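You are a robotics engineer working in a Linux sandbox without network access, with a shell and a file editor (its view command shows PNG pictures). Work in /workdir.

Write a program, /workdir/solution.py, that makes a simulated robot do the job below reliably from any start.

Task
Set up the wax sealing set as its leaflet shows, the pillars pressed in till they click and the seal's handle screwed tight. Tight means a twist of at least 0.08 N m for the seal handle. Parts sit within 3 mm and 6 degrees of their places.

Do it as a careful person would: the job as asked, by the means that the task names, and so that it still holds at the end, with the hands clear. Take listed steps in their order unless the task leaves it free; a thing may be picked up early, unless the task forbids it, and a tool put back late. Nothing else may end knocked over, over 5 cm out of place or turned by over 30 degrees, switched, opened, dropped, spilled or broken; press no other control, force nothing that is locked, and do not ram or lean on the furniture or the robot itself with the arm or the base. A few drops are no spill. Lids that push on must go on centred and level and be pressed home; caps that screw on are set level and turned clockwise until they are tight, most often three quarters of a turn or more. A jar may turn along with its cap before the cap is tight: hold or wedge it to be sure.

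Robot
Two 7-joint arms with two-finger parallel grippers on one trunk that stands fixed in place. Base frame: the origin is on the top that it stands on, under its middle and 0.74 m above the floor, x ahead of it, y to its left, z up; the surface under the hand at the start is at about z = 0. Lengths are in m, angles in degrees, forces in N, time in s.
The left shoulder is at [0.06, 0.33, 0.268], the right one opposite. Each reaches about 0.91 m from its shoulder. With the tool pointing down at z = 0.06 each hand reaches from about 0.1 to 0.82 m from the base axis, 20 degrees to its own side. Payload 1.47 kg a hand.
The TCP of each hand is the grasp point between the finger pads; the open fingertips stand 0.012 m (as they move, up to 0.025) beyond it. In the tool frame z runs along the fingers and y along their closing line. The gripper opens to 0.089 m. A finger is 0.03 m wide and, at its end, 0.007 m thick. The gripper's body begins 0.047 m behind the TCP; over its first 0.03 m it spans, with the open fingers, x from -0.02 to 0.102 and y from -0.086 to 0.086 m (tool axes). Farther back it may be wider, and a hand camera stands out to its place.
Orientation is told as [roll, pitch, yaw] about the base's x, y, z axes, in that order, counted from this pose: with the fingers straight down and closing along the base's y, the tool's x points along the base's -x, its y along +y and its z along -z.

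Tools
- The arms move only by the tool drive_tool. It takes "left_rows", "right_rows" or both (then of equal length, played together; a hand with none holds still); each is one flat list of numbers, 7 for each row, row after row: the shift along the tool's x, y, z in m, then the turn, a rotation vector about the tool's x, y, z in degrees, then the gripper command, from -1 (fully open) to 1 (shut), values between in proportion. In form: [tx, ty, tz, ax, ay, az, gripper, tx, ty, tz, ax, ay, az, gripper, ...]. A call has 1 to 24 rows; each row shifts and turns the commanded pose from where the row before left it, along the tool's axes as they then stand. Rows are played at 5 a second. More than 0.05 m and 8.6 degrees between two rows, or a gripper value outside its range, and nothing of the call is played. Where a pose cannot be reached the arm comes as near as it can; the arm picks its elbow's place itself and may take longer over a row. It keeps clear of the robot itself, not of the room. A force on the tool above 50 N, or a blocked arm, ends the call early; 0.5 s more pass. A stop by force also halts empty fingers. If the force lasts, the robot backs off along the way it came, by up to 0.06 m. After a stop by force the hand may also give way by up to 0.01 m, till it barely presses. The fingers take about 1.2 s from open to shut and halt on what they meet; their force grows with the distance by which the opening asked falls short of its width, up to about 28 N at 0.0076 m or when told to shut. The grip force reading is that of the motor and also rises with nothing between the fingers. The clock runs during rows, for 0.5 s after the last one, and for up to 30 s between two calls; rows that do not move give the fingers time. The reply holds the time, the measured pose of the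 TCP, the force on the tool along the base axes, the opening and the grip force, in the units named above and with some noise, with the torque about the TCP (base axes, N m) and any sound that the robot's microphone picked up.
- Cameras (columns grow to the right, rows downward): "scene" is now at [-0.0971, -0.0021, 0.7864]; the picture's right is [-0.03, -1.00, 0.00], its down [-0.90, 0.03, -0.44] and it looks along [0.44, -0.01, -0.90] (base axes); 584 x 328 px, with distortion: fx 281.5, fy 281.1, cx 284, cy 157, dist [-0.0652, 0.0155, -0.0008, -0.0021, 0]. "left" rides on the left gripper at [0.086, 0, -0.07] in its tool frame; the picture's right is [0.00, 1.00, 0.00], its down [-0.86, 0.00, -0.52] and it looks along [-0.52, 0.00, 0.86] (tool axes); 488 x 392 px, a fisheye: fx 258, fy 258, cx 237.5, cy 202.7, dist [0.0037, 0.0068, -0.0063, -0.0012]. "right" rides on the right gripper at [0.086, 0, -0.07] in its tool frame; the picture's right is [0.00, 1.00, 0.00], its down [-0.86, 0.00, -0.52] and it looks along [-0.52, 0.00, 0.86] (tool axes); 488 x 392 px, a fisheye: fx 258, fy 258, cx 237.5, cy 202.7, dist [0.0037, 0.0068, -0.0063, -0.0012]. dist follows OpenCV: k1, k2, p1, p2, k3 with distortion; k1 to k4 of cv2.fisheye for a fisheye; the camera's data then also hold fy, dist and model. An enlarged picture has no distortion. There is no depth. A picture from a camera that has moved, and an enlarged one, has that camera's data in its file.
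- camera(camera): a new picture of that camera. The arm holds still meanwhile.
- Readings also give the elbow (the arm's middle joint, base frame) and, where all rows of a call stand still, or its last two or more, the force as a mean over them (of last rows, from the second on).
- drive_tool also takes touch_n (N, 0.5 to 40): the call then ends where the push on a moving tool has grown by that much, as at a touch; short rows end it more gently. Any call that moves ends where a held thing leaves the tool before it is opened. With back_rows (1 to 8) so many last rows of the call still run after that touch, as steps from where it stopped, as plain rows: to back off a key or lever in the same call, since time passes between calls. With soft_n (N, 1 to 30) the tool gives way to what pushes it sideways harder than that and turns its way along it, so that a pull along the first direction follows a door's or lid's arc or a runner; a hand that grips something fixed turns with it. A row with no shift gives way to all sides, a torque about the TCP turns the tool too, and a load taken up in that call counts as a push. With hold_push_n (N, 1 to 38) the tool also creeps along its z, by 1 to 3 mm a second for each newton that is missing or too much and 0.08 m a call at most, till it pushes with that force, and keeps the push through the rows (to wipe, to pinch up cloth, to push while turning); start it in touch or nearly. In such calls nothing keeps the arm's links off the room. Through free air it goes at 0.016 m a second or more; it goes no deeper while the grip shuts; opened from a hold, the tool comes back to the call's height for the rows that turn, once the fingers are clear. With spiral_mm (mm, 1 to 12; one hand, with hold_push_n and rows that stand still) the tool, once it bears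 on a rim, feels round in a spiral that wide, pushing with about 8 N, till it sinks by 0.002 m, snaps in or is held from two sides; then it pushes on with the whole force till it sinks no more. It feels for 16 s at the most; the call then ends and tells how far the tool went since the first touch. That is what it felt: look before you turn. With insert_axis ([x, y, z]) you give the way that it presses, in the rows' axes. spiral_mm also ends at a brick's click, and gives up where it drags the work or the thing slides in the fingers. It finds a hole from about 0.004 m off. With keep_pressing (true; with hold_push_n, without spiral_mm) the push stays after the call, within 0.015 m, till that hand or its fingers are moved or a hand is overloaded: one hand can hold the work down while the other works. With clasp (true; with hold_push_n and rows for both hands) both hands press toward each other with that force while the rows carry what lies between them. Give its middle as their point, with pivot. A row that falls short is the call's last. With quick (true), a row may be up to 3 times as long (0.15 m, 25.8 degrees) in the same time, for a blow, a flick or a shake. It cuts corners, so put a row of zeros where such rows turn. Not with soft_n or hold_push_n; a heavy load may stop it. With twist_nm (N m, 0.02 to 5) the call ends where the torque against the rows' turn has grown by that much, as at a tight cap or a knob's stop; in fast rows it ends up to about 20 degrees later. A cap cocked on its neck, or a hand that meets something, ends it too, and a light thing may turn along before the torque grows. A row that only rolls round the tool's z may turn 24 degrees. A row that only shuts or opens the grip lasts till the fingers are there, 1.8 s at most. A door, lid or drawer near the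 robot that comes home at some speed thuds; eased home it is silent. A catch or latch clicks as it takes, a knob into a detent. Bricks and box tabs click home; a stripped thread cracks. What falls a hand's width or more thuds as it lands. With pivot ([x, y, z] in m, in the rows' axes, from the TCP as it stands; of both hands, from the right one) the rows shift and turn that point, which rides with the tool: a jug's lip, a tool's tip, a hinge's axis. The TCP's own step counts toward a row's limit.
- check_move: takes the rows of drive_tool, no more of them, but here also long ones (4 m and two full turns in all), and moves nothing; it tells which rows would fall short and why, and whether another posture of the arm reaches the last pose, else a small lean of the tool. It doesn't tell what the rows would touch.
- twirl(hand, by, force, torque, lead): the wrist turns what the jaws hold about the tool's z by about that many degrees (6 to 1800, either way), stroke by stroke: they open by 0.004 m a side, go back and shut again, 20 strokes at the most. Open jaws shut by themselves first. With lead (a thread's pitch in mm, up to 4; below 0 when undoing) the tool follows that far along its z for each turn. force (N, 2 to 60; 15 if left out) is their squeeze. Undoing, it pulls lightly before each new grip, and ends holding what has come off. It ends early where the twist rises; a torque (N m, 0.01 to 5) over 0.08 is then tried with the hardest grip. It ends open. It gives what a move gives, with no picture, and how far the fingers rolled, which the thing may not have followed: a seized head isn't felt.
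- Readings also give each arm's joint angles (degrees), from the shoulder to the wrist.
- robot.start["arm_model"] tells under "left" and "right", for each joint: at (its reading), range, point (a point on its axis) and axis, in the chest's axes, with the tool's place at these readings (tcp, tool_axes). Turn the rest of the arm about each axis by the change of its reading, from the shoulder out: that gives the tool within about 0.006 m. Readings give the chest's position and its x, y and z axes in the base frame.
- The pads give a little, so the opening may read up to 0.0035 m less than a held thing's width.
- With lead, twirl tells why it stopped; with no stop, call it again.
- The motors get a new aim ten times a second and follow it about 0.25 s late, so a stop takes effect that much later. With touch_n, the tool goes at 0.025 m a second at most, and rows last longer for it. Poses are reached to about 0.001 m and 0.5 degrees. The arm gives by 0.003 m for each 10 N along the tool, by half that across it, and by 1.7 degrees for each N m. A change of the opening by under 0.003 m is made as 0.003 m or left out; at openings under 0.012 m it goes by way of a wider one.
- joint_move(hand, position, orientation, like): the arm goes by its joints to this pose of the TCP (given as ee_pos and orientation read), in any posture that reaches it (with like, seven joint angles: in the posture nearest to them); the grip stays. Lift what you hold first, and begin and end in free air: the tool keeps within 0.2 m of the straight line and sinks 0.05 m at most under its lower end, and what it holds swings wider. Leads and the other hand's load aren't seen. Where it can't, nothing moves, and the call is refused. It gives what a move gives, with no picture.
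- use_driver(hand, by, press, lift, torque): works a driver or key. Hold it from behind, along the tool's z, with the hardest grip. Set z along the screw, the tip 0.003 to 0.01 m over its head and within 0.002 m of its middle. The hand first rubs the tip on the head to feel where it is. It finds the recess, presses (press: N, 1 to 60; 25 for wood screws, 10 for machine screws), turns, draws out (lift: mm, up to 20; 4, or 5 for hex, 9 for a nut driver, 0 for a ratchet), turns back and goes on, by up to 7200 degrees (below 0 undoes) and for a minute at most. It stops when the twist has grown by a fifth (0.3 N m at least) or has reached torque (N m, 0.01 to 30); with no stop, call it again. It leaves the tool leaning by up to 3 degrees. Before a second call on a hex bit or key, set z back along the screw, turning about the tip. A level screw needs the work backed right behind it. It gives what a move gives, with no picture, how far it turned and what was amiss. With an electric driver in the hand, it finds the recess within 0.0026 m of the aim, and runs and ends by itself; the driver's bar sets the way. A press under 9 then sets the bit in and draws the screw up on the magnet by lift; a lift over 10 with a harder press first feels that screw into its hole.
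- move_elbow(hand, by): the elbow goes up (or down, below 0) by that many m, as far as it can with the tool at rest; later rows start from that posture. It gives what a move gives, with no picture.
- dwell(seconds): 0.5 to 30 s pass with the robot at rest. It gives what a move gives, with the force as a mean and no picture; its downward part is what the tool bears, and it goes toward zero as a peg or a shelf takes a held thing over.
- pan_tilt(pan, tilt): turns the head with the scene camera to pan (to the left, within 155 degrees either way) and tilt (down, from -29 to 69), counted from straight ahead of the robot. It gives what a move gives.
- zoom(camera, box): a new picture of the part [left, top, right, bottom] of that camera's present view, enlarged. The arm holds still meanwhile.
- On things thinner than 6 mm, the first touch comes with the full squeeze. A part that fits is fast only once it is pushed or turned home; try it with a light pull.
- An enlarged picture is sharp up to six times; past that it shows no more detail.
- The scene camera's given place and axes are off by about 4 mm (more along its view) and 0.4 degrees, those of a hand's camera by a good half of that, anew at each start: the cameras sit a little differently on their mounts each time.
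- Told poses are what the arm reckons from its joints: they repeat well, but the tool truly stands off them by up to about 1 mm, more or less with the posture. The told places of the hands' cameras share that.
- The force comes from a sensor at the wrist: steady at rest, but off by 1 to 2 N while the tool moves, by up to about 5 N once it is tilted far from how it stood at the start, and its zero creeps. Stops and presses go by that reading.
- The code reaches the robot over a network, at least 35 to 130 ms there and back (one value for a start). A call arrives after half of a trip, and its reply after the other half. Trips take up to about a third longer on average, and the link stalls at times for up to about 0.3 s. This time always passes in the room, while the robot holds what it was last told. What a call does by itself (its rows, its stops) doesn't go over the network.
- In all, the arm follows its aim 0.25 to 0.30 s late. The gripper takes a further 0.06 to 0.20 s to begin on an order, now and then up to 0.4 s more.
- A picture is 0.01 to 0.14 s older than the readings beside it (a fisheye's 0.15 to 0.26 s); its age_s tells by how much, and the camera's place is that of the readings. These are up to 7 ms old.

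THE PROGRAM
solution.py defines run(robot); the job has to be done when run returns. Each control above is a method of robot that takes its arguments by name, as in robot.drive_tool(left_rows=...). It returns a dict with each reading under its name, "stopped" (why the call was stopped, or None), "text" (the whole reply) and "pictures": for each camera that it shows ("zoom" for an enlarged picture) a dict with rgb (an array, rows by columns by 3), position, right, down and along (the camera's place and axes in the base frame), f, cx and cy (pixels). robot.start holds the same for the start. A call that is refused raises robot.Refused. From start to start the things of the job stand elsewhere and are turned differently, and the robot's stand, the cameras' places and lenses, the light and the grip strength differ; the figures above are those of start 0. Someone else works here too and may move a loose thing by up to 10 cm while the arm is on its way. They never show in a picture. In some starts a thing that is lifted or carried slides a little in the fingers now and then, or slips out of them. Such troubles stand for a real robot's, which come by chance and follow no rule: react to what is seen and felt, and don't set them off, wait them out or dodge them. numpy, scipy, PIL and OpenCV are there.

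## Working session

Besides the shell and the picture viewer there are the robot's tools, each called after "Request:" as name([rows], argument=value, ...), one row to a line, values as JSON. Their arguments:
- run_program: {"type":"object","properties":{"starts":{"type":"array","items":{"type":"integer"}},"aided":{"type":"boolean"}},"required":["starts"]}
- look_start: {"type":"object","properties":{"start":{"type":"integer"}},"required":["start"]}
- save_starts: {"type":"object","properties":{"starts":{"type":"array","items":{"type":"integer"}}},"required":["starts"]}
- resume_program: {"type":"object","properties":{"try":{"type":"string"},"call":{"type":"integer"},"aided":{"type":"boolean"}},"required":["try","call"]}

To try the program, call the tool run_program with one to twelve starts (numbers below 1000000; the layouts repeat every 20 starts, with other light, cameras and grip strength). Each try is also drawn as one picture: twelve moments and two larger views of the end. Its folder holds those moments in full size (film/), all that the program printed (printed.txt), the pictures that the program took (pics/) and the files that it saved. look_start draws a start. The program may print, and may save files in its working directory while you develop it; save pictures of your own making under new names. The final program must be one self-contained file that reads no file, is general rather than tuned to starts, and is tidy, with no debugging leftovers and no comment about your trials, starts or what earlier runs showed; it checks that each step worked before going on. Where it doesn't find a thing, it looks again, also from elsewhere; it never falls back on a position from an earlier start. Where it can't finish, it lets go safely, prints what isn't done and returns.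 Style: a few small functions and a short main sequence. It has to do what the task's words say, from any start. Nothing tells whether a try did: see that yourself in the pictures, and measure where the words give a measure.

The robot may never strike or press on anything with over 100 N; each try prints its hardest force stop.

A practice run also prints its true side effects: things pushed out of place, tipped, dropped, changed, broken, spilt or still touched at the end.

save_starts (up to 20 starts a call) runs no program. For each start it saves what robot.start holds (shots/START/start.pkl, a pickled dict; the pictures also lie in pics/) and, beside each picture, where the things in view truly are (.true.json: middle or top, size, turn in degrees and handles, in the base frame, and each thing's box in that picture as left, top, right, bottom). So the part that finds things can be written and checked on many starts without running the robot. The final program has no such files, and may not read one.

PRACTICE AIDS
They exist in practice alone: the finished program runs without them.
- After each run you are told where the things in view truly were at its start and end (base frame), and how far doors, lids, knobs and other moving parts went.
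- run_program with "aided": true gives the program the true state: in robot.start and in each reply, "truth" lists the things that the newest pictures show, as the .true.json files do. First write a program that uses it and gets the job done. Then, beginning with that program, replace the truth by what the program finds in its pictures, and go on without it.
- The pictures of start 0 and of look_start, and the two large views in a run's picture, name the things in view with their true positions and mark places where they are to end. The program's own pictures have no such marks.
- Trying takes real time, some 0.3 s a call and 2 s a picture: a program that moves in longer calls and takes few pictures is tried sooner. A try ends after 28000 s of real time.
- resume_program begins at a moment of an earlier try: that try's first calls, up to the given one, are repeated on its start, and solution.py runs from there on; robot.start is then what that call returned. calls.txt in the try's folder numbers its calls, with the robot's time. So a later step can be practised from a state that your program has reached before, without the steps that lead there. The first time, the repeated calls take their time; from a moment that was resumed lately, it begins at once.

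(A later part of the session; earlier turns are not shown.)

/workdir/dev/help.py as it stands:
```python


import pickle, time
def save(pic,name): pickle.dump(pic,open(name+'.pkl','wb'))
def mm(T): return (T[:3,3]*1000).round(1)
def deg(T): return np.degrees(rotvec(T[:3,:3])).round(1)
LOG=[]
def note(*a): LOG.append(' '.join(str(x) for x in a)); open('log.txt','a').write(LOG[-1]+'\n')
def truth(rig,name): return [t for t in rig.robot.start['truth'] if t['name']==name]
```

```bash
cd /workdir; cat runs/018_start0/log.txt; wc -l src/*.py dev/m2.py dev/help.py; cat dev/build.sh
```

```text
bearings 9.221450926000001 {'table': array([0., 0., 0.]), 'trunk': array([0., 0., 0.]), 'board': array([ 2.915e+02,  5.000e+00, -1.000e-01]), 'leaflet': array([507.2, 121.8,  -0. ]), 'holders': array([ 2.915e+02,  5.000e+00, -1.000e-01]), 'slate foot': array([270.3,   4.9,   8. ]), 'stove plate': array([259.4, 240.2,  17.7]), 'tea light': array([177.9, -61.1,   9.2]), 'spoon': array([409.5, -60.9,  -1.2]), 'handle': array([ 188.9, -274.3,   13.2]), 'die': array([ 209.6, -212.5,   10.8]), 'pillar 1': array([358.3, 145.1,  13.8]), 'pillar 2': array([361.7, 190.6,  10.9]), 'pillar 3': array([360.9, 235. ,  11.6]), 'pillar 4': array([360.8, 279.4,  15.6])}
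== tea light [174.7 -66.7   8.4] 0.0 seat [108.  -93.8 -14.5] 1.7
plan left True [-0.   0.  31.2] [  0.   0. 180.] 0.055999999999999994 [271.2  38.9  23. ] 1.2
hold tea light [-0.2 -0.2  0. ] 0.72 slid [ 0.3 -0.  -0.9] [ 0.  -2.5  0. ] 0.66
foot [0.2 0.5 0. ] 0.89
touch [-0.4 -0.3  0.6]
  down 112.7 z [0.2715, 0.0386, 0.0547] w 0.0374 F [0.3, 0.0, 0.3] M [0.06, 0.07, 0.0] stopped in row 12 (left hand): the force on the tool changed by as much as was asked; the commanded pose now lies on the row's line, as far along as t []
== tea light [271.7  38.5  23.4] 0.0 seat [ 0.2 -0.1  0.5] 1.7
== pillar 1 [354.9 138.3  14. ] 0.0 seat [-69.8  99.1  -7.9] 1.8
plan right True [-0. -0. 59.] [ 0.  0. 60.] 0.03 [253.8  71.3  21.9] 0.3
hold pillar 1 [0.3 1.  0. ] 0.66 slid [0.1 0.6 0.8] [ 0.8 -0.5 -0. ] 0.7
foot [-0.8 -0.1  0. ] 0.93
touch [0.2 0.1 4.3]
spiral [ 0.3  0.5 -0.9] stopped in row 5 (right hand): it sank and bears again, or is held from two sides; the commanded pose is now t
  down 189.0 z [0.2534, 0.0721, 0.0799] w 0.0121 F [-0.1, -0.3, 1.9] M [-0.01, 0.05, 0.01] stopped in row 5 (right hand): it sank and bears again, or is held from two sides; the commanded pose is now the measured one []
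  on top [0.25344025 0.07202512 0.10830017] 196.3 z [0.2535, 0.0723, 0.1085] w 0.0 F [0.4, 0.1, 1.0] M [-0.01, 0.05, 0.01] stopped in row 6 (right hand): the force on the tool changed by as much as was asked; the commanded pose now lies on the row's line, as far along as t []
  pressed 198.9 z [0.2577, 0.079, 0.1073] w 0.0 F [-1.5, -6.5, 37.6] M [-0.15, 0.19, 0.03]  []
  up 201.5 z [0.2529, 0.0723, 0.1387] w 0.0 F [0.4, -0.2, 0.3] M [0.04, 0.05, 0.01]  []
== pillar 1 [253.4  71.8  21.4] 0.0 seat [ 0.2 -0.1 -0.5] 1.7
== pillar 2 [356.1 183.   14.3] 0.0 seat [-113.6   61.9   -7.6] 1.7
plan left True [ 0.  0. 59.] [ -0.  -0. -90.] 0.03 [291.4  71.1  21.9] 0.3
hold pillar 2 [ 0.2 -0.7  0. ] 0.69 slid [ 0.2 -0.9  0.3] [-1.7 -0.   0. ] 0.75
foot [0.9 0.2 0. ] 0.92
touch [-0.4  0.1  4.9]
spiral [-0.5 -0.5 -0.3] stopped in row 5 (left hand): it sank and bears again, or is held from two sides; the commanded pose is now th
  down 254.7 z [0.2916, 0.0708, 0.08] w 0.0121 F [0.1, -0.2, 0.8] M [0.1, 0.08, 0.01] stopped in row 5 (left hand): it sank and bears again, or is held from two sides; the commanded pose is now the measured one []
  on top [0.29186093 0.07004819 0.10830153] 263.1 z [0.2918, 0.0701, 0.1089] w 0.0 F [0.5, -0.8, 0.4] M [0.12, 0.1, 0.0] stopped in row 7 (left hand): the force on the tool changed by as much as was asked; the commanded pose now lies on the row's line, as far along as th []
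  pressed 265.7 z [0.2973, 0.0646, 0.1077] w 0.0 F [-2.0, 4.0, 38.3] M [0.25, 0.25, 0.05]  []
  up 268.3 z [0.2918, 0.0697, 0.1393] w 0.0 F [0.6, -0.9, -0.6] M [0.13, 0.1, 0.0]  []
== pillar 2 [292.   70.6  22.1] 0.0 seat [-0.6  0.1  0.1] 1.9
== pillar 3 [357.6 228.1  14.5] 0.0 seat [-223.9   99.2   -7.4] 1.9
plan left True [-0.  0. 59.] [  0.   0. -60.] 0.03 [252.1   7.1  22. ] 0.3
hold pillar 3 [ 0.7 -0.5 -0. ] 0.68 slid [ 0.5 -0.3  0.3] [-0.8 -0.5  0. ] 0.71
foot [ 0.1 -0.1  0. ] 0.92
touch [0.4 0.3 4.8]
spiral [-0.4 -1.  -0.2] stopped in row 5 (left hand): it sank and bears again, or is held from two sides; the commanded pose is now th
  down 310.9 z [0.2526, 0.0081, 0.0805] w 0.0121 F [0.7, -0.8, 0.7] M [0.11, 0.19, 0.01] stopped in row 5 (left hand): it sank and bears again, or is held from two sides; the commanded pose is now the measured one []
  on top [0.25198177 0.00701226 0.10832073] 318.3 z [0.252, 0.0069, 0.109] w 0.0 F [0.9, -0.2, 0.1] M [0.03, 0.16, 0.01] stopped in row 7 (left hand): the force on the tool changed by as much as was asked; the commanded pose now lies on the row's line, as far along as th []
  pressed 320.9 z [0.2565, 0.0003, 0.1076] w 0.0 F [-2.7, 3.2, 36.4] M [0.23, 0.21, 0.04]  []
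  up 323.4 z [0.2523, 0.0065, 0.1385] w 0.0 F [0.7, -1.0, -0.6] M [0.15, 0.12, 0.0]  []
== pillar 3 [252.1   7.1  21.7] 0.0 seat [-0.1  0.1 -0.2] 2.0
== pillar 4 [358.7 273.6  14.4] 0.0 seat [-269.5   61.1   -7.5] 1.7
plan left True [-0. -0. 59.] [ 0.  0. 30.] 0.03 [290.    5.9  22. ] 0.3
hold pillar 4 [0.7 0.8 0. ] 0.71 slid [0.6 0.8 1.2] [ 0.9 -1.5 -0. ] 0.76
foot [-0.3  0.  -0. ] 0.94
touch [ 0.6 -0.3  4.3]
   79 src/a_geom.py
  147 src/b_arm.py
  128 src/c_shapes.py
  162 src/d_vision.py
  138 src/e_rig.py
  184 src/f_parts.py
  171 src/g_job.py
   22 dev/m2.py
    9 dev/help.py
 1040 total
#!/bin/bash
cd /workdir; cat src/[a-h]_*.py dev/help.py "$@" > solution.py; python3 -c "import ast;ast.parse(open('solution.py').read())"
```

```bash
cd /workdir; cat src/a_geom.py src/b_arm.py src/c_shapes.py
```

```text
import re
from dataclasses import dataclass
from functools import cache
from itertools import chain, product

import cv2
import numpy as np
from scipy.spatial import ConvexHull
from scipy.spatial.transform import Rotation

X, Y, Z = np.eye(3)
DOWN = np.diag([-1.0, 1.0, -1.0])
RANDOM = np.random.default_rng(0)


class Trouble(Exception):
    """A step did not work out."""


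# ---------------------------------------------------------------- geometry

def unit(v):
    return v / max(np.linalg.norm(v), 1e-12)


def spin(axis, degrees):
    return cv2.Rodrigues(unit(np.asarray(axis, float)) * np.radians(degrees))[0]


def pose(p=(0, 0, 0), R=np.eye(3)):
    T = np.eye(4)
    T[:3, :3], T[:3, 3] = R, p
    return T


def turn(axis, degrees):
    return pose(R=spin(axis, degrees))


def inverse(T):
    return pose(-T[:3, :3].T @ T[:3, 3], T[:3, :3].T)


def apply(T, points):
    return np.asarray(points) @ T[:3, :3].T + T[:3, 3]


def shifted(T, by):
    return pose(T[:3, 3] + by, T[:3, :3])


def rotvec(R):
    return Rotation.from_matrix(R).as_rotvec()


def angle(a, b):
    return np.degrees(np.arctan2(np.linalg.norm(np.cross(a, b)), a @ b))


def swing(a, b):
    """The least rotation that takes direction a to direction b."""
    return spin(np.cross(a, b) + 1e-12 * X, angle(a, b))


def upright(p, yaw):
    """A tool pose with the fingers down; at yaw 0 its camera is on the robot's side."""
    return pose(p, spin(Z, yaw) @ DOWN)


def line(start, goal, step, roll_near=0.0):
    """Poses on the straight way to the goal; of the ways to roll there, the one nearest to roll_near."""
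    lean = rotvec(swing(start[:3, 2], goal[:3, 2]))
    roll = np.degrees(rotvec(start[:3, :3].T @ cv2.Rodrigues(-lean)[0] @ goal[:3, :3])[2])
    roll += 360 * round((roll_near - roll) / 360)
    shift = goal[:3, 3] - start[:3, 3]
    n = int(max(np.linalg.norm(shift) / step, (abs(roll) + np.degrees(np.linalg.norm(lean))) / 8)) + 1
    return [pose(start[:3, 3] + s * shift, cv2.Rodrigues(s * lean)[0] @ start[:3, :3] @ spin(Z, s * roll))
            for s in np.arange(1, n + 1) / n]


# ---------------------------------------------------------------- arms

ELBOW_OUT = 0.385
OPEN = 0.089


class Arm:
    """One arm: its kinematics, and moves that keep the elbow up and in."""

    def __init__(self, rig, side):
        self.rig, self.side, self.grip = rig, side, -1.0
        self.sign = 1 if side == "left" else -1
        start = rig.robot.start
        model = start["arm_model"][side]
        chest = pose(start["chest position"], np.transpose(start["chest axes"]))
        self.q0, self.limits = np.array(model["at"]), np.array(model["range"])
        self.points = apply(chest, model["point"])
        self.axes = np.array([unit(chest[:3, :3] @ a) for a in model["axis"]])
        self.tool0 = chest @ pose(model["tcp"], Rotation.from_matrix(np.transpose(model["tool_axes"])).as_matrix())
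        self.load = None

    def read(self, name):
        return np.array(self.rig.last[f"{self.side}_{name}"], float)

    @property
    def tool(self):
        R = Rotation.from_euler("xyz", self.read("orientation"), degrees=True).as_matrix()
        return pose(self.read("ee_pos"), R @ DOWN)

    @property
    def shape(self):
        return hand_shape(round(1000 * float(self.read("grip_width"))))

    def forward(self, q):
        """Tool pose, and a point and the axis of each joint."""
        R, t, points, axes = np.eye(3), np.zeros(3), [], []
        for point, axis, change in zip(self.points, self.axes, np.radians(q - self.q0)):
            points.append(R @ point + t)
            axes.append(R @ axis)
            R = R @ cv2.Rodrigues(axis * change)[0]
            t = points[-1] - R @ point
        return pose(t, R) @ self.tool0, np.array(points), np.array(axes)

    def follow(self, q, goal, rounds, free=np.ones(7)):
        """The least motion of the free joints to the goal, as the controller does it, and what is left over."""
        for _ in range(rounds):
            T, points, axes = self.forward(q)
            error = np.r_[goal[:3, 3] - T[:3, 3], cv2.Rodrigues(goal[:3, :3] @ T[:3, :3].T)[0].ravel()]
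            if np.linalg.norm(error) < 3e-4:
                break
            J = np.vstack([np.cross(axes, T[:3, 3] - points).T, axes.T]) * free
            step = J.T @ np.linalg.solve(J @ J.T + 1e-5 * np.eye(6), error)
            q = q + np.degrees(step / max(1.0, np.abs(step).max() / 0.4))
        return q, np.linalg.norm(error)

    def slack(self, q):
        """Degrees left to the nearest joint limit; an elbow that stands out to the side counts alike."""
        elbow = self.forward(q)[1][3]
        return min((q - self.limits[:, 0]).min(), (self.limits[:, 1] - q).min(),
                   500 * (ELBOW_OUT - self.sign * elbow[1]))

    def strain(self, point):
        """How far a point lies from the ring in which the arm works best."""
        return abs(np.hypot(*(point - self.points[0])[:2]) - 0.42)

    def posture(self, goal):
        """Joint angles for a tool pose, or None where it is out of reach."""
        wrist = goal[:3, 3] - 0.2 * goal[:3, 2] - self.points[1]
        q = np.array([np.degrees(np.arctan2(wrist[1], wrist[0])) * self.axes[0, 2], -10, 0, 125, 0, 60, 0.0])
        now = self.forward(q)[0][:3, :3]
        left = (swing(now[:, 2], goal[:3, 2]) @ now).T @ goal[:3, :3]
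        q[6] = np.degrees(np.arctan2(left[1, 0], left[0, 0])) * (self.axes[6] @ self.tool0[:3, 2])
        for q[2] in (0, 15, 30, 45):
            q, error = self.follow(q, goal, 14, np.arange(7) != 2)
            if error > 1e-3 or self.sign * self.forward(q)[1][3, 1] < ELBOW_OUT - 0.03:
                break
        q[6] = (q[6] + 180) % 360 - 180
        return q if error < 1e-3 and self.slack(q) > 2 else None

    def play(self, path, **options):
        """Drives through the poses, one row each."""
        rows, last = [], self.tool
        for T in path:
            step = inverse(last) @ T
            rows += [*step[:3, 3], *np.degrees(rotvec(step[:3, :3])), self.grip]
            last = T
        return self.rig.call("drive_tool", **{f"{self.side}_rows": [float(v) for v in rows]}, **options)

    def rest(self, rows=1, **options):
        return self.play([self.tool] * rows, **options)

    def drive(self, path):
        """Drives through the poses unhindered, and comes to rest."""
        for i in range(0, len(path), 22):
            if self.play(path[i:i + 22] + 2 * path[i:i + 22][-1:])["stopped"]:
                raise Trouble(f"the {self.side} hand was stopped: {self.rig.last['stopped']}")

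    def slide(self, goal, step=0.03, within=0.001):
        """A straight move that has to get there."""
        for _ in range(2):
            if np.linalg.norm(self.tool[:3, 3] - goal[:3, 3]) > within or angle(self.tool[:3, 0], goal[:3, 0]) > 1:
                self.drive(line(self.tool, goal, step))
        if np.linalg.norm(self.tool[:3, 3] - goal[:3, 3]) > 0.003 or angle(self.tool[:3, 2], goal[:3, 2]) > 3:
            raise Trouble(f"the {self.side} hand fell short of {goal[:3, 3].round(3)}")

    def creep(self, goal, force, step=0.001):
        """A slow, straight move that ends at a touch; tells whether it did."""
        path = line(self.tool, goal, step)
        for i in range(0, len(path), 24):
            if self.play(path[i:i + 24], touch_n=force)["stopped"]:
                return True
        return False

    def route(self, start, goal):
        """The straight way to a reachable goal, with the wrist turning the way that its range allows."""
        roll = (self.posture(goal)[6] - self.read("joint angles")[6]) * (self.axes[6] @ self.tool0[:3, 2])
        return line(start, goal, 0.035, roll)

    def rearrange(self, goal):
        """Goes by the joints, into the preferred posture."""
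        angles = Rotation.from_matrix(goal[:3, :3] @ DOWN).as_euler("xyz", degrees=True)
        self.rig.call("joint_move", hand=self.side, position=goal[:3, 3].tolist(), orientation=angles.tolist(),
                      like=self.posture(goal).tolist())

    def sweep(self, goal):
        """A long move in free air: straight as far as the joints allow it, else by the joints."""
        for _ in range(8):
            q, path, good = self.read("joint angles"), self.route(self.tool, goal), 0
            for T in path:
                q, best = self.follow(q, T, 3)[0], self.posture(T)
                if self.slack(q) < 1 or best is not None and (abs(q[2] - best[2]) > 28 or self.slack(q) < min(8, self.slack(best) - 3)):
                    break
                good += 1
            self.drive(path[:good])
            if good == len(path):
                break
            self.rearrange(next(T for T in path[good:] if self.posture(T) is not None))
        self.slide(goal, within=0.003)

    def jaws(self, width):
        """Sets the opening; 0 squeezes. Gives the opening reached."""
        if self.grip != 1 - 2 * width / OPEN:
            self.grip = 1 - 2 * width / OPEN
            self.rest()
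        return float(self.read("grip_width"))



# ---------------------------------------------------------------- shapes (given in mm, kept in m)

# Bounds on redness log(R/G), on log(R/G) + log(B/G), and on log brightness over the picture's median.
COLOURS = {"brass": ((-0.08, -2, -2), (0.6, -0.38, 2)), "red": ((0.36, 0.15, -2), (0.85, 0.75, -0.1)),
           "wax": ((0.4, 0.45, -2), (2, 2, 2)), "walnut": ((0.12, -0.07, -2), (0.4, 0.2, -0.1)),
           "slate": ((-0.12, -0.1, -1.4), (0.08, 0.12, -0.2)), "white": ((-0.04, -0.13, 0.04), (0.11, 0.1, 2)),
           "green": ((-0.14, -0.35, -0.7), (0.04, -0.04, 0.5)), "pale": ((-0.06, -0.13, -0.35), (0.08, 0.15, 2))}


def box(xs, ys, zs):
    return np.array(list(product(xs, ys, zs))) / 1000


def lathe(*profile, at=(0, 0), sides=32):
    """Points of a convex body turned about z from (radius, height) pairs."""
    turns = np.arange(sides) * 2 * np.pi / sides
    return np.array([(at[0] + r * np.cos(t), at[1] + r * np.sin(t), z) for r, z in profile for t in turns]) / 1000


def creases(points, spacing):
    """Samples along the edges of a convex body: place, step along the edge, and the normals on both sides."""
    hull, samples = ConvexHull(points), []
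    normals = hull.equations[:, :3]
    for i, (triangle, others) in enumerate(zip(hull.simplices, hull.neighbors)):
        for k, j in enumerate(others):
            if j > i and normals[i] @ normals[j] < 0.9999:
                a, b = points[np.delete(triangle, k)]
                n = max(1, round(np.linalg.norm(b - a) / spacing))
                samples += [(a + (b - a) * (s + 0.5) / n, (b - a) / n, normals[i], normals[j]) for s in range(n)]
    return np.array(samples)


class Shape:
    """A thing made of convex pieces, some of a known colour, with the mouths of holes on its top."""

    def __init__(self, pieces, mouths=(), spacing=0.001):
        self.pieces, self.corners = pieces, np.vstack([points for _, points in pieces])
        self.middle = (self.corners.min(0) + self.corners.max(0)) / 2
        self.radius = np.linalg.norm(self.corners - self.middle, axis=1).max()
        planes = [np.unique(ConvexHull(points).equations.round(7), axis=0) for _, points in pieces]
        self.planes, self.starts = np.vstack(planes), np.cumsum([0] + [len(p) for p in planes[:-1]])
        samples = [creases(points, spacing) for _, points in pieces]
        inside, around, inset = [], [], max(0.0015, 0.03 * self.radius)
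        for (colour, points), edges in zip(pieces, samples):
            for p, _, left, right in RANDOM.choice(edges, 32 if colour else 0):
                centre, half, out = points.mean(0), np.ptp(points, axis=0) / 2, unit(left + right)
                inside.append((*centre + (p - centre) * np.maximum(0.6, 1 - inset / half), list(COLOURS).index(colour)))
                if self.distance((p + 4 * inset * out)[None])[0] > 1.5 * inset:
                    around.append((*p + 4 * inset * out, inside[-1][3], *out))
        self.inside, self.around = np.array(inside), np.array(around)
        for mouth in mouths:
            edge = creases(np.vstack([mouth, mouth.mean(0) - Z]), spacing)
            samples.append([(p, step, Z, 0 * Z) for p, step, _, _ in edge if abs(step[2]) < 1e-9])
        self.points, self.tangents, self.left, self.right = np.transpose(np.concatenate(samples), (1, 0, 2))
        self.sharp = (self.left * self.right).sum(1) < 0.5

    def distance(self, points):
        """At least how far each point lies outside the shape."""
        heights = points @ self.planes[:, :3].T + self.planes[:, 3]
        return np.maximum.reduceat(heights, self.starts, axis=1).min(1)

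    def hides(self, points, eye, margin):
        """Which of the points lie behind the shape, grown by the margin."""
        near = points @ self.planes[:, :3].T + self.planes[:, 3] - margin
        far = self.planes[:, :3] @ eye + self.planes[:, 3] - margin
        crossing = near / (near - far + 1e-12)
        enter = np.maximum.reduceat(np.where(near > 0, np.where(far > 0, 2, crossing), 0), self.starts, axis=1)
        leave = np.minimum.reduceat(np.where((near <= 0) & (far > 0), crossing, 1), self.starts, axis=1)
        return (enter < leave).any(1)

    def outline(self, eye):
        """Points and tangents of the edges that an eye sees."""
        sight = eye - self.points
        left, right = (self.left * sight).sum(1) > 0, (self.right * sight).sum(1) > 0
        seen = np.flatnonzero((left != right) | (left & self.sharp))
        seen = seen[~self.hides(self.points[seen], eye, -1e-4)]
        return self.points[seen], self.tangents[seen]


WELL, POCKET = np.array([-34, 0]), np.array([58, 0])
HOLES = [np.array([x, y]) for x in (-32, 32) for y in (-19, 19)]
SHEET = np.vstack([box((-210, 210), (0, 2), (0,)), box((-210, 210), (143, 145), (265,))])

SLATE = Shape([("slate", box((-88, 88), (-45, 45), (0, 20)))],
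              [lathe((19.7, 20), at=WELL), box(POCKET[0] + np.array([-12.5, 12.5]), (-12.5, 12.5), (20,))]
              + [lathe((3.6, 20), at=WELL + hole) for hole in HOLES], spacing=0.003)
TEA_LIGHT = Shape([(None, lathe((19, 0), (19, 15.7))), ("white", lathe((18, 14), (18, 15)))])
PILLAR = Shape([("brass", lathe((6, 6), (6, 56))), (None, lathe((2.7, 0), (3.5, 0.8), (3.5, 61.2), (2.7, 62)))])
PLATE = Shape([("walnut", box((-42, 42), (-28, 28), (0, 8)))],
              [lathe((15.2, 8))] + [lathe((4, 8), at=hole) for hole in HOLES], spacing=0.002)
SPOON = Shape([(None, lathe((8, 0), (13, 11))), ("brass", lathe((18.5, 11), (18.5, 12.5))),
               ("wax", lathe((13.5, 12), (13.5, 12.7))), ("brass", box((17, 50), (-2.8, 2.8), (11.2, 13))),
               ("walnut", lathe((3.7, 48), (6.1, 54.5), (6.1, 94), (3.7, 97.5), at=(-13, 0)) @ spin(Y, -90))])
DIE = Shape([("brass", box((-12, 12), (-12, 12), (0, 13.5))), (None, lathe((2.5, 13.5), (2.5, 22), (1.5, 23)))])
HANDLE = Shape([("brass", lathe((7.5, 0), (7.5, 12))), ("red", lathe((7.5, 12), (6, 22))),
                ("red", lathe((6, 22), (12.2, 41), (12.5, 58.5), (6.3, 66)))])

BOARD = Shape([("green", box((-310, 310), (-120, 120), (0, 8)))], spacing=0.005)
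HOLDERS = Shape([(None, box((-291, -114), (45, 75), (8, 24))), (None, box((135, 195), (35, 85), (8, 24))),
                 (None, box((-268, -200), (-66, -14), (8, 15.5))),
                 (None, lathe((2.5, 8), (2.5, 17), at=(240, -40), sides=8))], spacing=0.003)
LEAFLET = Shape([("pale", SHEET), (None, np.vstack([SHEET, box((-210, 210), (193,), (0,))]))], spacing=0.008)
TABLE = Shape([(None, box((-1500, 1500), (-1500, 1500), (-500, 0)))], spacing=1)
TRUNK = Shape([("white", lathe(*profile, at=(60, y), sides=12)) for y in (-330, 330)
               for profile in (((62, 0), (62, 22)), ((45, 0), (70, 200), (70, 340)))]
              + [(None, box((-130, 20), (-45, 45), (0, 700)))], spacing=1)


def tip_reach(width):
    """How far the fingertips stand beyond the TCP at this opening."""
    return np.sqrt(0.055 ** 2 - (width / 2 - 0.009) ** 2) - 0.0299


@cache
def hand_shape(width_mm):
    """The hand in its tool frame, and a cloud of points all over it and its camera."""
    w, tip = width_mm / 2, 1000 * tip_reach(width_mm / 1000)
    blocks = [((-22, 22), (-50, 50), (-80, -46)), ((-56, 38), (-50, 56), (-190, -80)), ((-45, 45), (-45, 45), (-290, -190))]
    for s in (-1, 1):
        blocks += [((-15.5, 15.5), (s * w, s * (w + 7)), (tip - 40, tip)), ((-8, 8), (s * w, s * (w + 43)), (-80, tip - 55)),
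                   ((-8, 8), (s * (w + 7), s * (w + 14)), (tip - 40, tip - 8)),
                   ((-17, 17), (s * (w + 1), s * (w + 20)), (-46, tip - 38))]
    shape = Shape([("slate", box(*block)) for block in blocks], spacing=1)
    shape.cloud = np.vstack([box(*[np.linspace(a, b, int(abs(b - a) / (5 - min(block[2]) / 10)) + 2) for a, b in block])
                             for block in blocks + [((70, 102), (-16, 16), (-95, -58))]])
    return shape
```

```bash
cd /workdir; cat src/d_vision.py src/e_rig.py
```

```text
# ---------------------------------------------------------------- seeing

FREE = (0.02, 0.02, 0.02, 60, 60, 60)
LEVEL = (0.02, 0.02, 0.0003, 0.05, 0.05, 30)
FIXED = (1e-6,) * 6
MOUNT = (0.003, 0.003, 0.003, 0.4, 0.4, 0.4)


def hidden(points, eye, screens):
    """Which of the points an eye can't see for the screens, a list of shapes with their poses."""
    covered, sight = np.zeros(len(points), bool), points.mean(0) - eye
    for shape, T in screens:
        way = apply(T, shape.middle) - eye
        miss = np.linalg.norm(way - sight * np.clip(way @ sight / (sight @ sight), 0, 1))
        if miss < shape.radius + np.linalg.norm(np.ptp(points, axis=0)):
            covered |= shape.hides(apply(inverse(T), points), apply(inverse(T), eye), 0.0012)
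    return covered


def camera_pose(picture):
    axes = np.column_stack([picture[name] for name in ("right", "down", "along")])
    return pose(picture["position"], Rotation.from_matrix(axes).as_matrix())


class View:
    """An enlarged picture, with the pose of its camera and the things that may stand in the way."""

    def __init__(self, picture, mount, tint, screens):
        self.told, self.screens = camera_pose(picture), screens
        self.camera = self.told @ mount
        self.f, self.centre = picture["f"], np.array([picture["cx"], picture["cy"]])
        self.rgb = cv2.GaussianBlur((picture["rgb"] / tint).astype(np.float32), (0, 0), 0.8)
        self.size = np.array(self.rgb.shape[1::-1])
        light = np.log(self.rgb + 4)
        red, green, blue = light.transpose(2, 0, 1)
        traits = np.dstack([red - green, red + blue - 2 * green, light.mean(2) - np.median(light.mean(2))])
        self.colours = np.array([np.clip(0.5 + np.minimum(traits - low, high - traits) / (0.05, 0.06, 0.15), 0, 1).min(2)
                                 for low, high in COLOURS.values()], np.float32)
        self.colours[:, [0, -1]] = self.colours[:, :, [0, -1]] = 0
        for shape, T in screens:
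            self.discount(shape, T)

    def discount(self, shape, T):
        """Blanks the colours that a known thing accounts for; a pale one may bear print of any colour."""
        for colour, points in shape.pieces:
            points = apply(T, points)
            points = points[(points - self.camera[:3, 3]) @ self.camera[:3, 2] > 0.02]
            for name, found in zip(COLOURS, self.colours):
                if len(points) and colour in (name, "pale"):
                    cv2.fillConvexPoly(found, cv2.convexHull(self.pixels(points).astype(np.int32)), 0)

    def pixels(self, points):
        local = (points - self.camera[:3, 3]) @ self.camera[:3, :3]
        return self.f * local[..., :2] / local[..., 2:] + self.centre

    def sample(self, pixels):
        return cv2.remap(self.rgb, pixels.astype(np.float32), None, cv2.INTER_LINEAR, borderValue=(np.nan,) * 3)

    def likeness(self, shape, turns, middles):
        """For many poses of the shape at once, how well its colours show within its outline and end there."""
        def lookup(probes):
            pixels = self.pixels(middles[:, None] + (probes[:, :3] - shape.middle) @ turns.transpose(0, 2, 1))
            x, y = np.clip(pixels + 0.5, 0, self.size - 1).astype(int).transpose(2, 0, 1)
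            return self.colours[probes[:, 3].astype(int), y, x]
        sight = np.einsum("nij,ni->nj", turns, middles - self.camera[:3, 3])
        edge_on = (1 - (sight @ shape.around[:, 4:].T) ** 2 / (sight ** 2).sum(1, keepdims=True)) ** 3
        return np.maximum(0, lookup(shape.inside).mean(1) - (lookup(shape.around) * edge_on).sum(1) / edge_on.sum(1))

    def guesses(self, shape, rests, count=4000):
        """Random poses like one of the rests, each of which puts one of the shape's colours on a pixel that has it."""
        probes, rests, rays = RANDOM.choice(shape.inside, count), RANDOM.choice(rests, count), np.ones((count, 3))
        turns = Rotation.from_rotvec(RANDOM.uniform(0, 2 * np.pi, (count, 1)) * Z).as_matrix() @ rests[:, :3, :3]
        heights = (rests[:, 2, :3] * probes[:, :3]).sum(1) + rests[:, 2, 3]
        for kind in np.unique(probes[:, 3]):
            pixels = np.vstack([np.argwhere(self.colours[int(kind)] > 0.5)[:, ::-1], self.centre])
            rays[probes[:, 3] == kind, :2] = (RANDOM.choice(pixels, (probes[:, 3] == kind).sum()) - self.centre) / self.f
        eye, rays = self.camera[:3, 3], rays @ self.camera[:3, :3].T
        hits = eye + rays * ((heights - eye[2]) / rays[:, 2])[:, None]
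        return turns, hits - np.einsum("nij,nj->ni", turns, probes[:, :3] - shape.middle)

    def edges(self, shape, T, reach):
        """For the shape's visible edge points: the way across the edge, how far that way (m)
        the picture has an edge within the reach, how clear that is, and the point's share of the outline."""
        eye = self.camera[:3, 3]
        points, tangents = shape.outline(apply(inverse(T), eye))
        points, tangents = apply(T, points), tangents @ T[:3, :3].T
        pixels, across = self.pixels(points), np.cross(points - eye, tangents)
        length = np.linalg.norm(across, axis=1)
        seen = ((pixels > 4) & (pixels < self.size - 5)).all(1) & (length > 0) & ~hidden(points, eye, self.screens)
        if not seen.any():
            return np.zeros((0, 3)), np.zeros((0, 3)), *np.zeros((3, 0))
        points, pixels, across = points[seen], pixels[seen], across[seen] / length[seen, None]
        normal = across @ self.camera[:3, :2]
        gain = self.f / np.abs((points - eye) @ self.camera[:3, 2]) / np.linalg.norm(normal, axis=1)
        normal /= np.linalg.norm(normal, axis=1, keepdims=True)
        stride = max(1.0, reach * gain.mean() / 14)
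        n = int(reach * gain.mean() / stride) + 3
        steps = np.arange(-n, n + 1) * stride
        scan, side = pixels[:, None] + steps[:, None] * normal[:, None], 1.5 * stride * normal[:, None, ::-1] * [1, -1]
        profile = sum(self.sample(scan + k * side) for k in (-1, 0, 1)) / 3
        slope = np.nan_to_num(np.linalg.norm(profile[:, 2:] - profile[:, :-2], axis=2))
        before, here, after = slope[:, :-2], slope[:, 1:-1], slope[:, 2:]
        contrast = here / (np.nan_to_num(profile[:, 2:-2].mean(2)) + 40)
        peak = (here >= before) & (here > after)
        clear = peak * contrast ** 2 / (contrast ** 2 + 0.1 ** 2)
        between = peak * (after - before) / (2 * np.abs(2 * here - before - after) + 1e-6)
        offset = (steps[2:-2] + stride * between) / gain[:, None]
        best = np.arange(len(points)), np.argmax(clear * np.exp(-(offset / reach) ** 2), axis=1)
        return points, across, offset[best], clear[best], length[seen] / max(length[seen].sum(), 0.4 * length.sum())


def fit(shape, views, T, doubt=FREE, reach=0.004, axes=np.eye(3), mount_doubt=()):
    """Moves a shape until its edges lie on those of the views. doubt (m, degrees, about the axes) ties it to where
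    it began; with mount_doubt the views' camera mount is fitted too. Gives the pose and the part of its edges seen."""
    sigma = (np.reshape(doubt + mount_doubt, (-1, 6)) * ([1] * 3 + [np.pi / 180] * 3)).ravel()
    moved = np.zeros(len(sigma))
    fine = max(0.0005, *(np.linalg.norm(T[:3, 3] - view.camera[:3, 3]) / view.f for view in views))
    for span in np.maximum(fine, np.geomspace(reach, 0.8 * fine, 8)):
        middle, rows, gaps, weights = apply(T, shape.middle), [], [], []
        for view in views:
            points, across, offset, clear, share = view.edges(shape, T, span)
            eye, R = view.camera[:3, 3], view.camera[:3, :3]
            rows.append(np.hstack([across @ axes, np.cross(points - middle, across) @ axes,
                                   -across @ R, -np.cross(points - eye, across) @ R])[:, :len(sigma)])
            gaps.append(offset)
            weights.append(40 * clear * share)
        J, gaps, weights, step = np.vstack(rows), np.concatenate(gaps), np.concatenate(weights), moved * 0
        for scale in span * np.array([1, 0.6, 0.4, 0.3]):
            JW = J.T * weights / (1 + ((gaps - J @ step) / scale) ** 2) ** 2 / scale ** 2
            step = np.linalg.solve(JW @ J + np.diag(sigma ** -2), JW @ gaps - moved / sigma ** 2)
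        moved += step
        R = cv2.Rodrigues(axes @ step[3:6])[0]
        T = pose(middle + axes @ step[:3] - R @ middle, R) @ T
        for view in views if mount_doubt else ():
            view.camera = view.camera @ pose(step[6:9], cv2.Rodrigues(step[9:])[0])
    found = [view.edges(shape, T, 2 * fine)[2:] for view in views]
    return T, np.mean([share @ (clear * np.exp(-(offset / fine) ** 2)) for offset, clear, share in found])


def best_fit(shape, views, starts, wobble, tries, **options):
    """The best of the fits begun at the starts, and at poses strewn around them by wobble (m, degrees)."""
    results = [fit(shape, views, T, **options) for T in starts]
    for i in range(tries):
        T, noise = starts[i % len(starts)], wobble * RANDOM.normal(size=6)
        middle, R = apply(T, shape.middle), cv2.Rodrigues(np.radians(noise[3:]))[0]
        results.append(fit(shape, views, pose(middle + noise[:3] - R @ middle, R) @ T, **options))
    return max(results, key=lambda result: result[1])


def search(shape, views, rests, allowed, wobble):
    """The allowed pose at which the shape's colours fit the views best, and how well they do in the best view."""
    turns, middles = (np.concatenate(item) for item in zip(*[view.guesses(shape, rests) for view in views]))
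    for scale in (1.5, 1, 1, 0.7, 0.5, 0.3, 0):
        merit = np.array([view.likeness(shape, turns, middles) for view in views]) * allowed(turns, middles)
        best = np.argsort(-(merit ** 3).sum(0))[:int(1 + 80 * scale)]
        parents = np.tile(best, 16)
        noise = scale * wobble * RANDOM.normal(size=(len(parents), 6)) * (np.arange(len(parents)) >= len(best))[:, None]
        turns = Rotation.from_rotvec(noise[:, 3:], degrees=True).as_matrix() @ turns[parents]
        middles = middles[parents] + noise[:, :3]
    return pose(middles[0] - turns[0] @ shape.middle, turns[0]), merit[:, best[0]].max()


# ---------------------------------------------------------------- the robot in its room

LENS = pose((0.086, 0, -0.07), np.column_stack([Y, unit(np.array([-0.854, 0, -0.52])), unit(np.array([-0.52, 0, 0.854]))]))


def around(point, radius):
    return point + np.vstack([lathe((1000 * radius, 0), sides=8), np.outer([-0.5, 0.5], radius * Z)])


class Rig:
    """The robot, and what it knows of the things around it."""

    def __init__(self, robot):
        self.robot, self.last, self.heard = robot, robot.start, []
        self.arms = [Arm(self, "left"), Arm(self, "right")]
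        self.head = camera_pose(robot.start["pictures"]["scene"])
        self.mounts = {name: np.eye(4) for name in ("scene", "left", "right")}
        self.tints = {name: np.ones(3) for name in self.mounts}
        self.things = {"table": (TABLE, pose()), "trunk": (TRUNK, pose())}

    def call(self, name, **options):
        try:
            reply = getattr(self.robot, name)(**options)
        except self.robot.Refused as refusal:
            raise Trouble(f"{name} was refused: {refusal}") from refusal
        if "left_ee_pos" in reply:
            self.last = reply
        self.heard += re.findall(r"\w+", " ".join(re.findall(r"^heard: (.*)", reply["text"], re.M)))
        return reply

    def place_of(self, name):
        return self.things[name][1]

    def other(self, arm):
        return self.arms[arm is self.arms[0]]

    def clearance(self, points, skip=()):
        """How far the points keep from all known things, up to 0.06 m."""
        least = 0.06
        for name, (shape, T) in self.things.items():
            if name not in skip:
                local = apply(inverse(T), points)
                near = local[((local > shape.corners.min(0) - least) & (local < shape.corners.max(0) + least)).all(1)]
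                least = min(least, shape.distance(near).min()) if len(near) else least
        return least

    def reaches(self, arm, T):
        """Whether the arm gets to this pose with ease, its wrist well off both shoulders."""
        wrist = T[:3, 3] - 0.22 * T[:3, 2]
        if wrist[0] < 0.17 or any(np.hypot(*(wrist - each.points[0])[:2]) < 0.21 for each in self.arms):
            return False
        q = arm.posture(T)
        return q is not None and arm.slack(q) > 5 and abs(q[6]) < 155

    def travel(self, arm, goal):
        """Up, across and down to the goal, no higher than the things on the way ask for."""
        cloud, start = arm.shape.cloud, arm.tool
        if arm.load:
            cloud = np.vstack([cloud, apply(arm.load[1], arm.load[0].shape.points[::5])])
        for height in np.arange(min(start[2, 3], goal[2, 3]), 0.5, 0.015):
            up, over = (shifted(T, max(0, height - T[2, 3]) * Z) for T in (start, goal))
            if arm.posture(over) is not None and all(self.clearance(apply(T, cloud)) > 0.012 for T in arm.route(up, over)):
                break
        else:
            raise Trouble(f"no free way for the {arm.side} hand to {goal[:3, 3].round(3)}")
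        arm.slide(up, within=0.003)
        arm.sweep(over)
        arm.slide(goal)

    def park(self, arm):
        home = upright((0.42, 0.38 * arm.sign, 0.40), 180)
        if np.linalg.norm(arm.tool[:3, 3] - home[:3, 3]) > 0.02:
            self.travel(arm, home)
            arm.jaws(OPEN)

    def screens(self, subject):
        """What may hide a thing from a camera."""
        things = {name: thing for name, thing in self.things.items() if name not in ("table", "board")}
        things.update({arm.load[0].name: (arm.load[0].shape, arm.tool @ arm.load[1]) for arm in self.arms if arm.load})
        return [thing for name, thing in things.items() if name != subject]

    def picture(self, camera, points, subject=None):
        """An enlarged picture that holds the points."""
        lens = self.robot.start["pictures"][camera]
        local = apply(inverse(self.head if camera == "scene" else self.arms[camera == "right"].tool @ LENS), points)
        off = np.linalg.norm(local[:, :2], axis=1, keepdims=True) + 1e-9
        spread = off / local[:, 2:] if camera == "scene" else np.arctan2(off, local[:, 2:])
        size = np.array(lens["rgb"].shape[1::-1])
        pixels = np.clip(lens["f"] * local[:, :2] / off * spread + [lens["cx"], lens["cy"]], 0, size)
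        middle, half = (pixels.max(0) + pixels.min(0)) / 2, np.maximum(np.ptp(pixels, axis=0) / 2, 36)
        corners = np.clip(np.r_[middle - half, middle + half], 0, np.tile(size, 2))
        picture = self.call("zoom", camera=camera, box=[int(v) for v in corners])["pictures"]["zoom"]
        hands = [(arm.shape, arm.tool) for arm in self.arms]
        return View(picture, self.mounts[camera], self.tints[camera], self.screens(subject) + hands)

    def viewpoint(self, arms, target, radius, subject, earlier):
        """A handy place from which a hand's camera sees the target, from a side unlike the earlier ones."""
        options, steps, hand, screens = [], (0, -0.06, 0.06, -0.12, 0.12), hand_shape(89), self.screens(subject)
        for (rank, arm), yaw in product(enumerate(arms), range(0, 360, 30)):
            R = upright(target, yaw)[:3, :3]
            effort = 0.6 * rank + 0.1 * np.linalg.norm(rotvec(arm.tool[:3, :3].T @ R))
            options += [(effort + 4 * np.hypot(x, y) + 6 * z, pose(target + (x, y, 0.09 + 0.6 * radius + z), R), arm)
                        for x, y, z in product(steps + (0.18,), steps, (0, 0.05, 0.1))]
        options.sort(key=lambda option: option[0])
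        for unseen, (_, T, arm) in product((0, 0.3, 1), options):
            eye, along = (T @ LENS)[:3, 3], (T @ LENS)[:3, 2]
            if (angle(target - eye, along) < 28 and angle(target - eye, -Z) < 42
                    and all(angle(target - eye, target - view.camera[:3, 3]) > 30 for view in earlier)
                    and not hidden(around(target, 0.7 * radius), eye, [(hand, T)]).any()
                    and hidden(around(target + 0.005 * Z, 0.1 * radius), eye, screens).mean() <= unseen
                    and self.clearance(apply(T, hand.cloud)) > 0.02 and self.reaches(arm, T)):
                return arm, T
        raise Trouble(f"no place to look at {target.round(3)} from")

    def look(self, arms, target, radius, subject, count):
        """Views of a spot from several sides, by the first of the arms that can."""
        views = []
        for _ in range(count):
            arm, T = self.viewpoint(arms, target, radius, subject, views)
            self.park(self.other(arm))
            self.travel(arm, T)
            arm.jaws(OPEN)
            views.append(self.picture(arm.side, around(target, radius), subject))
            arms = sorted(arms, key=lambda each: each is not arm)
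        return views

    def by_ease(self, point):
        """The arms, first the one to which the point is handier; one that is out already goes before."""
        return sorted(self.arms, key=lambda arm: arm.strain(point) + 0.05 * (arm.tool[2, 3] > 0.38))

    def survey(self):
        """Views of the whole top: two from the head, and one from each parked hand of what its shoulder hides."""
        for arm in self.arms:
            self.park(arm)
        return ([self.picture("scene", box((70, 480), ys, (10,))) for ys in ((-480, 20), (-60, 460))]
                + [self.picture(arm.side, box((100, 480), (140 * arm.sign, 580 * arm.sign), (10,))) for arm in self.arms])
```

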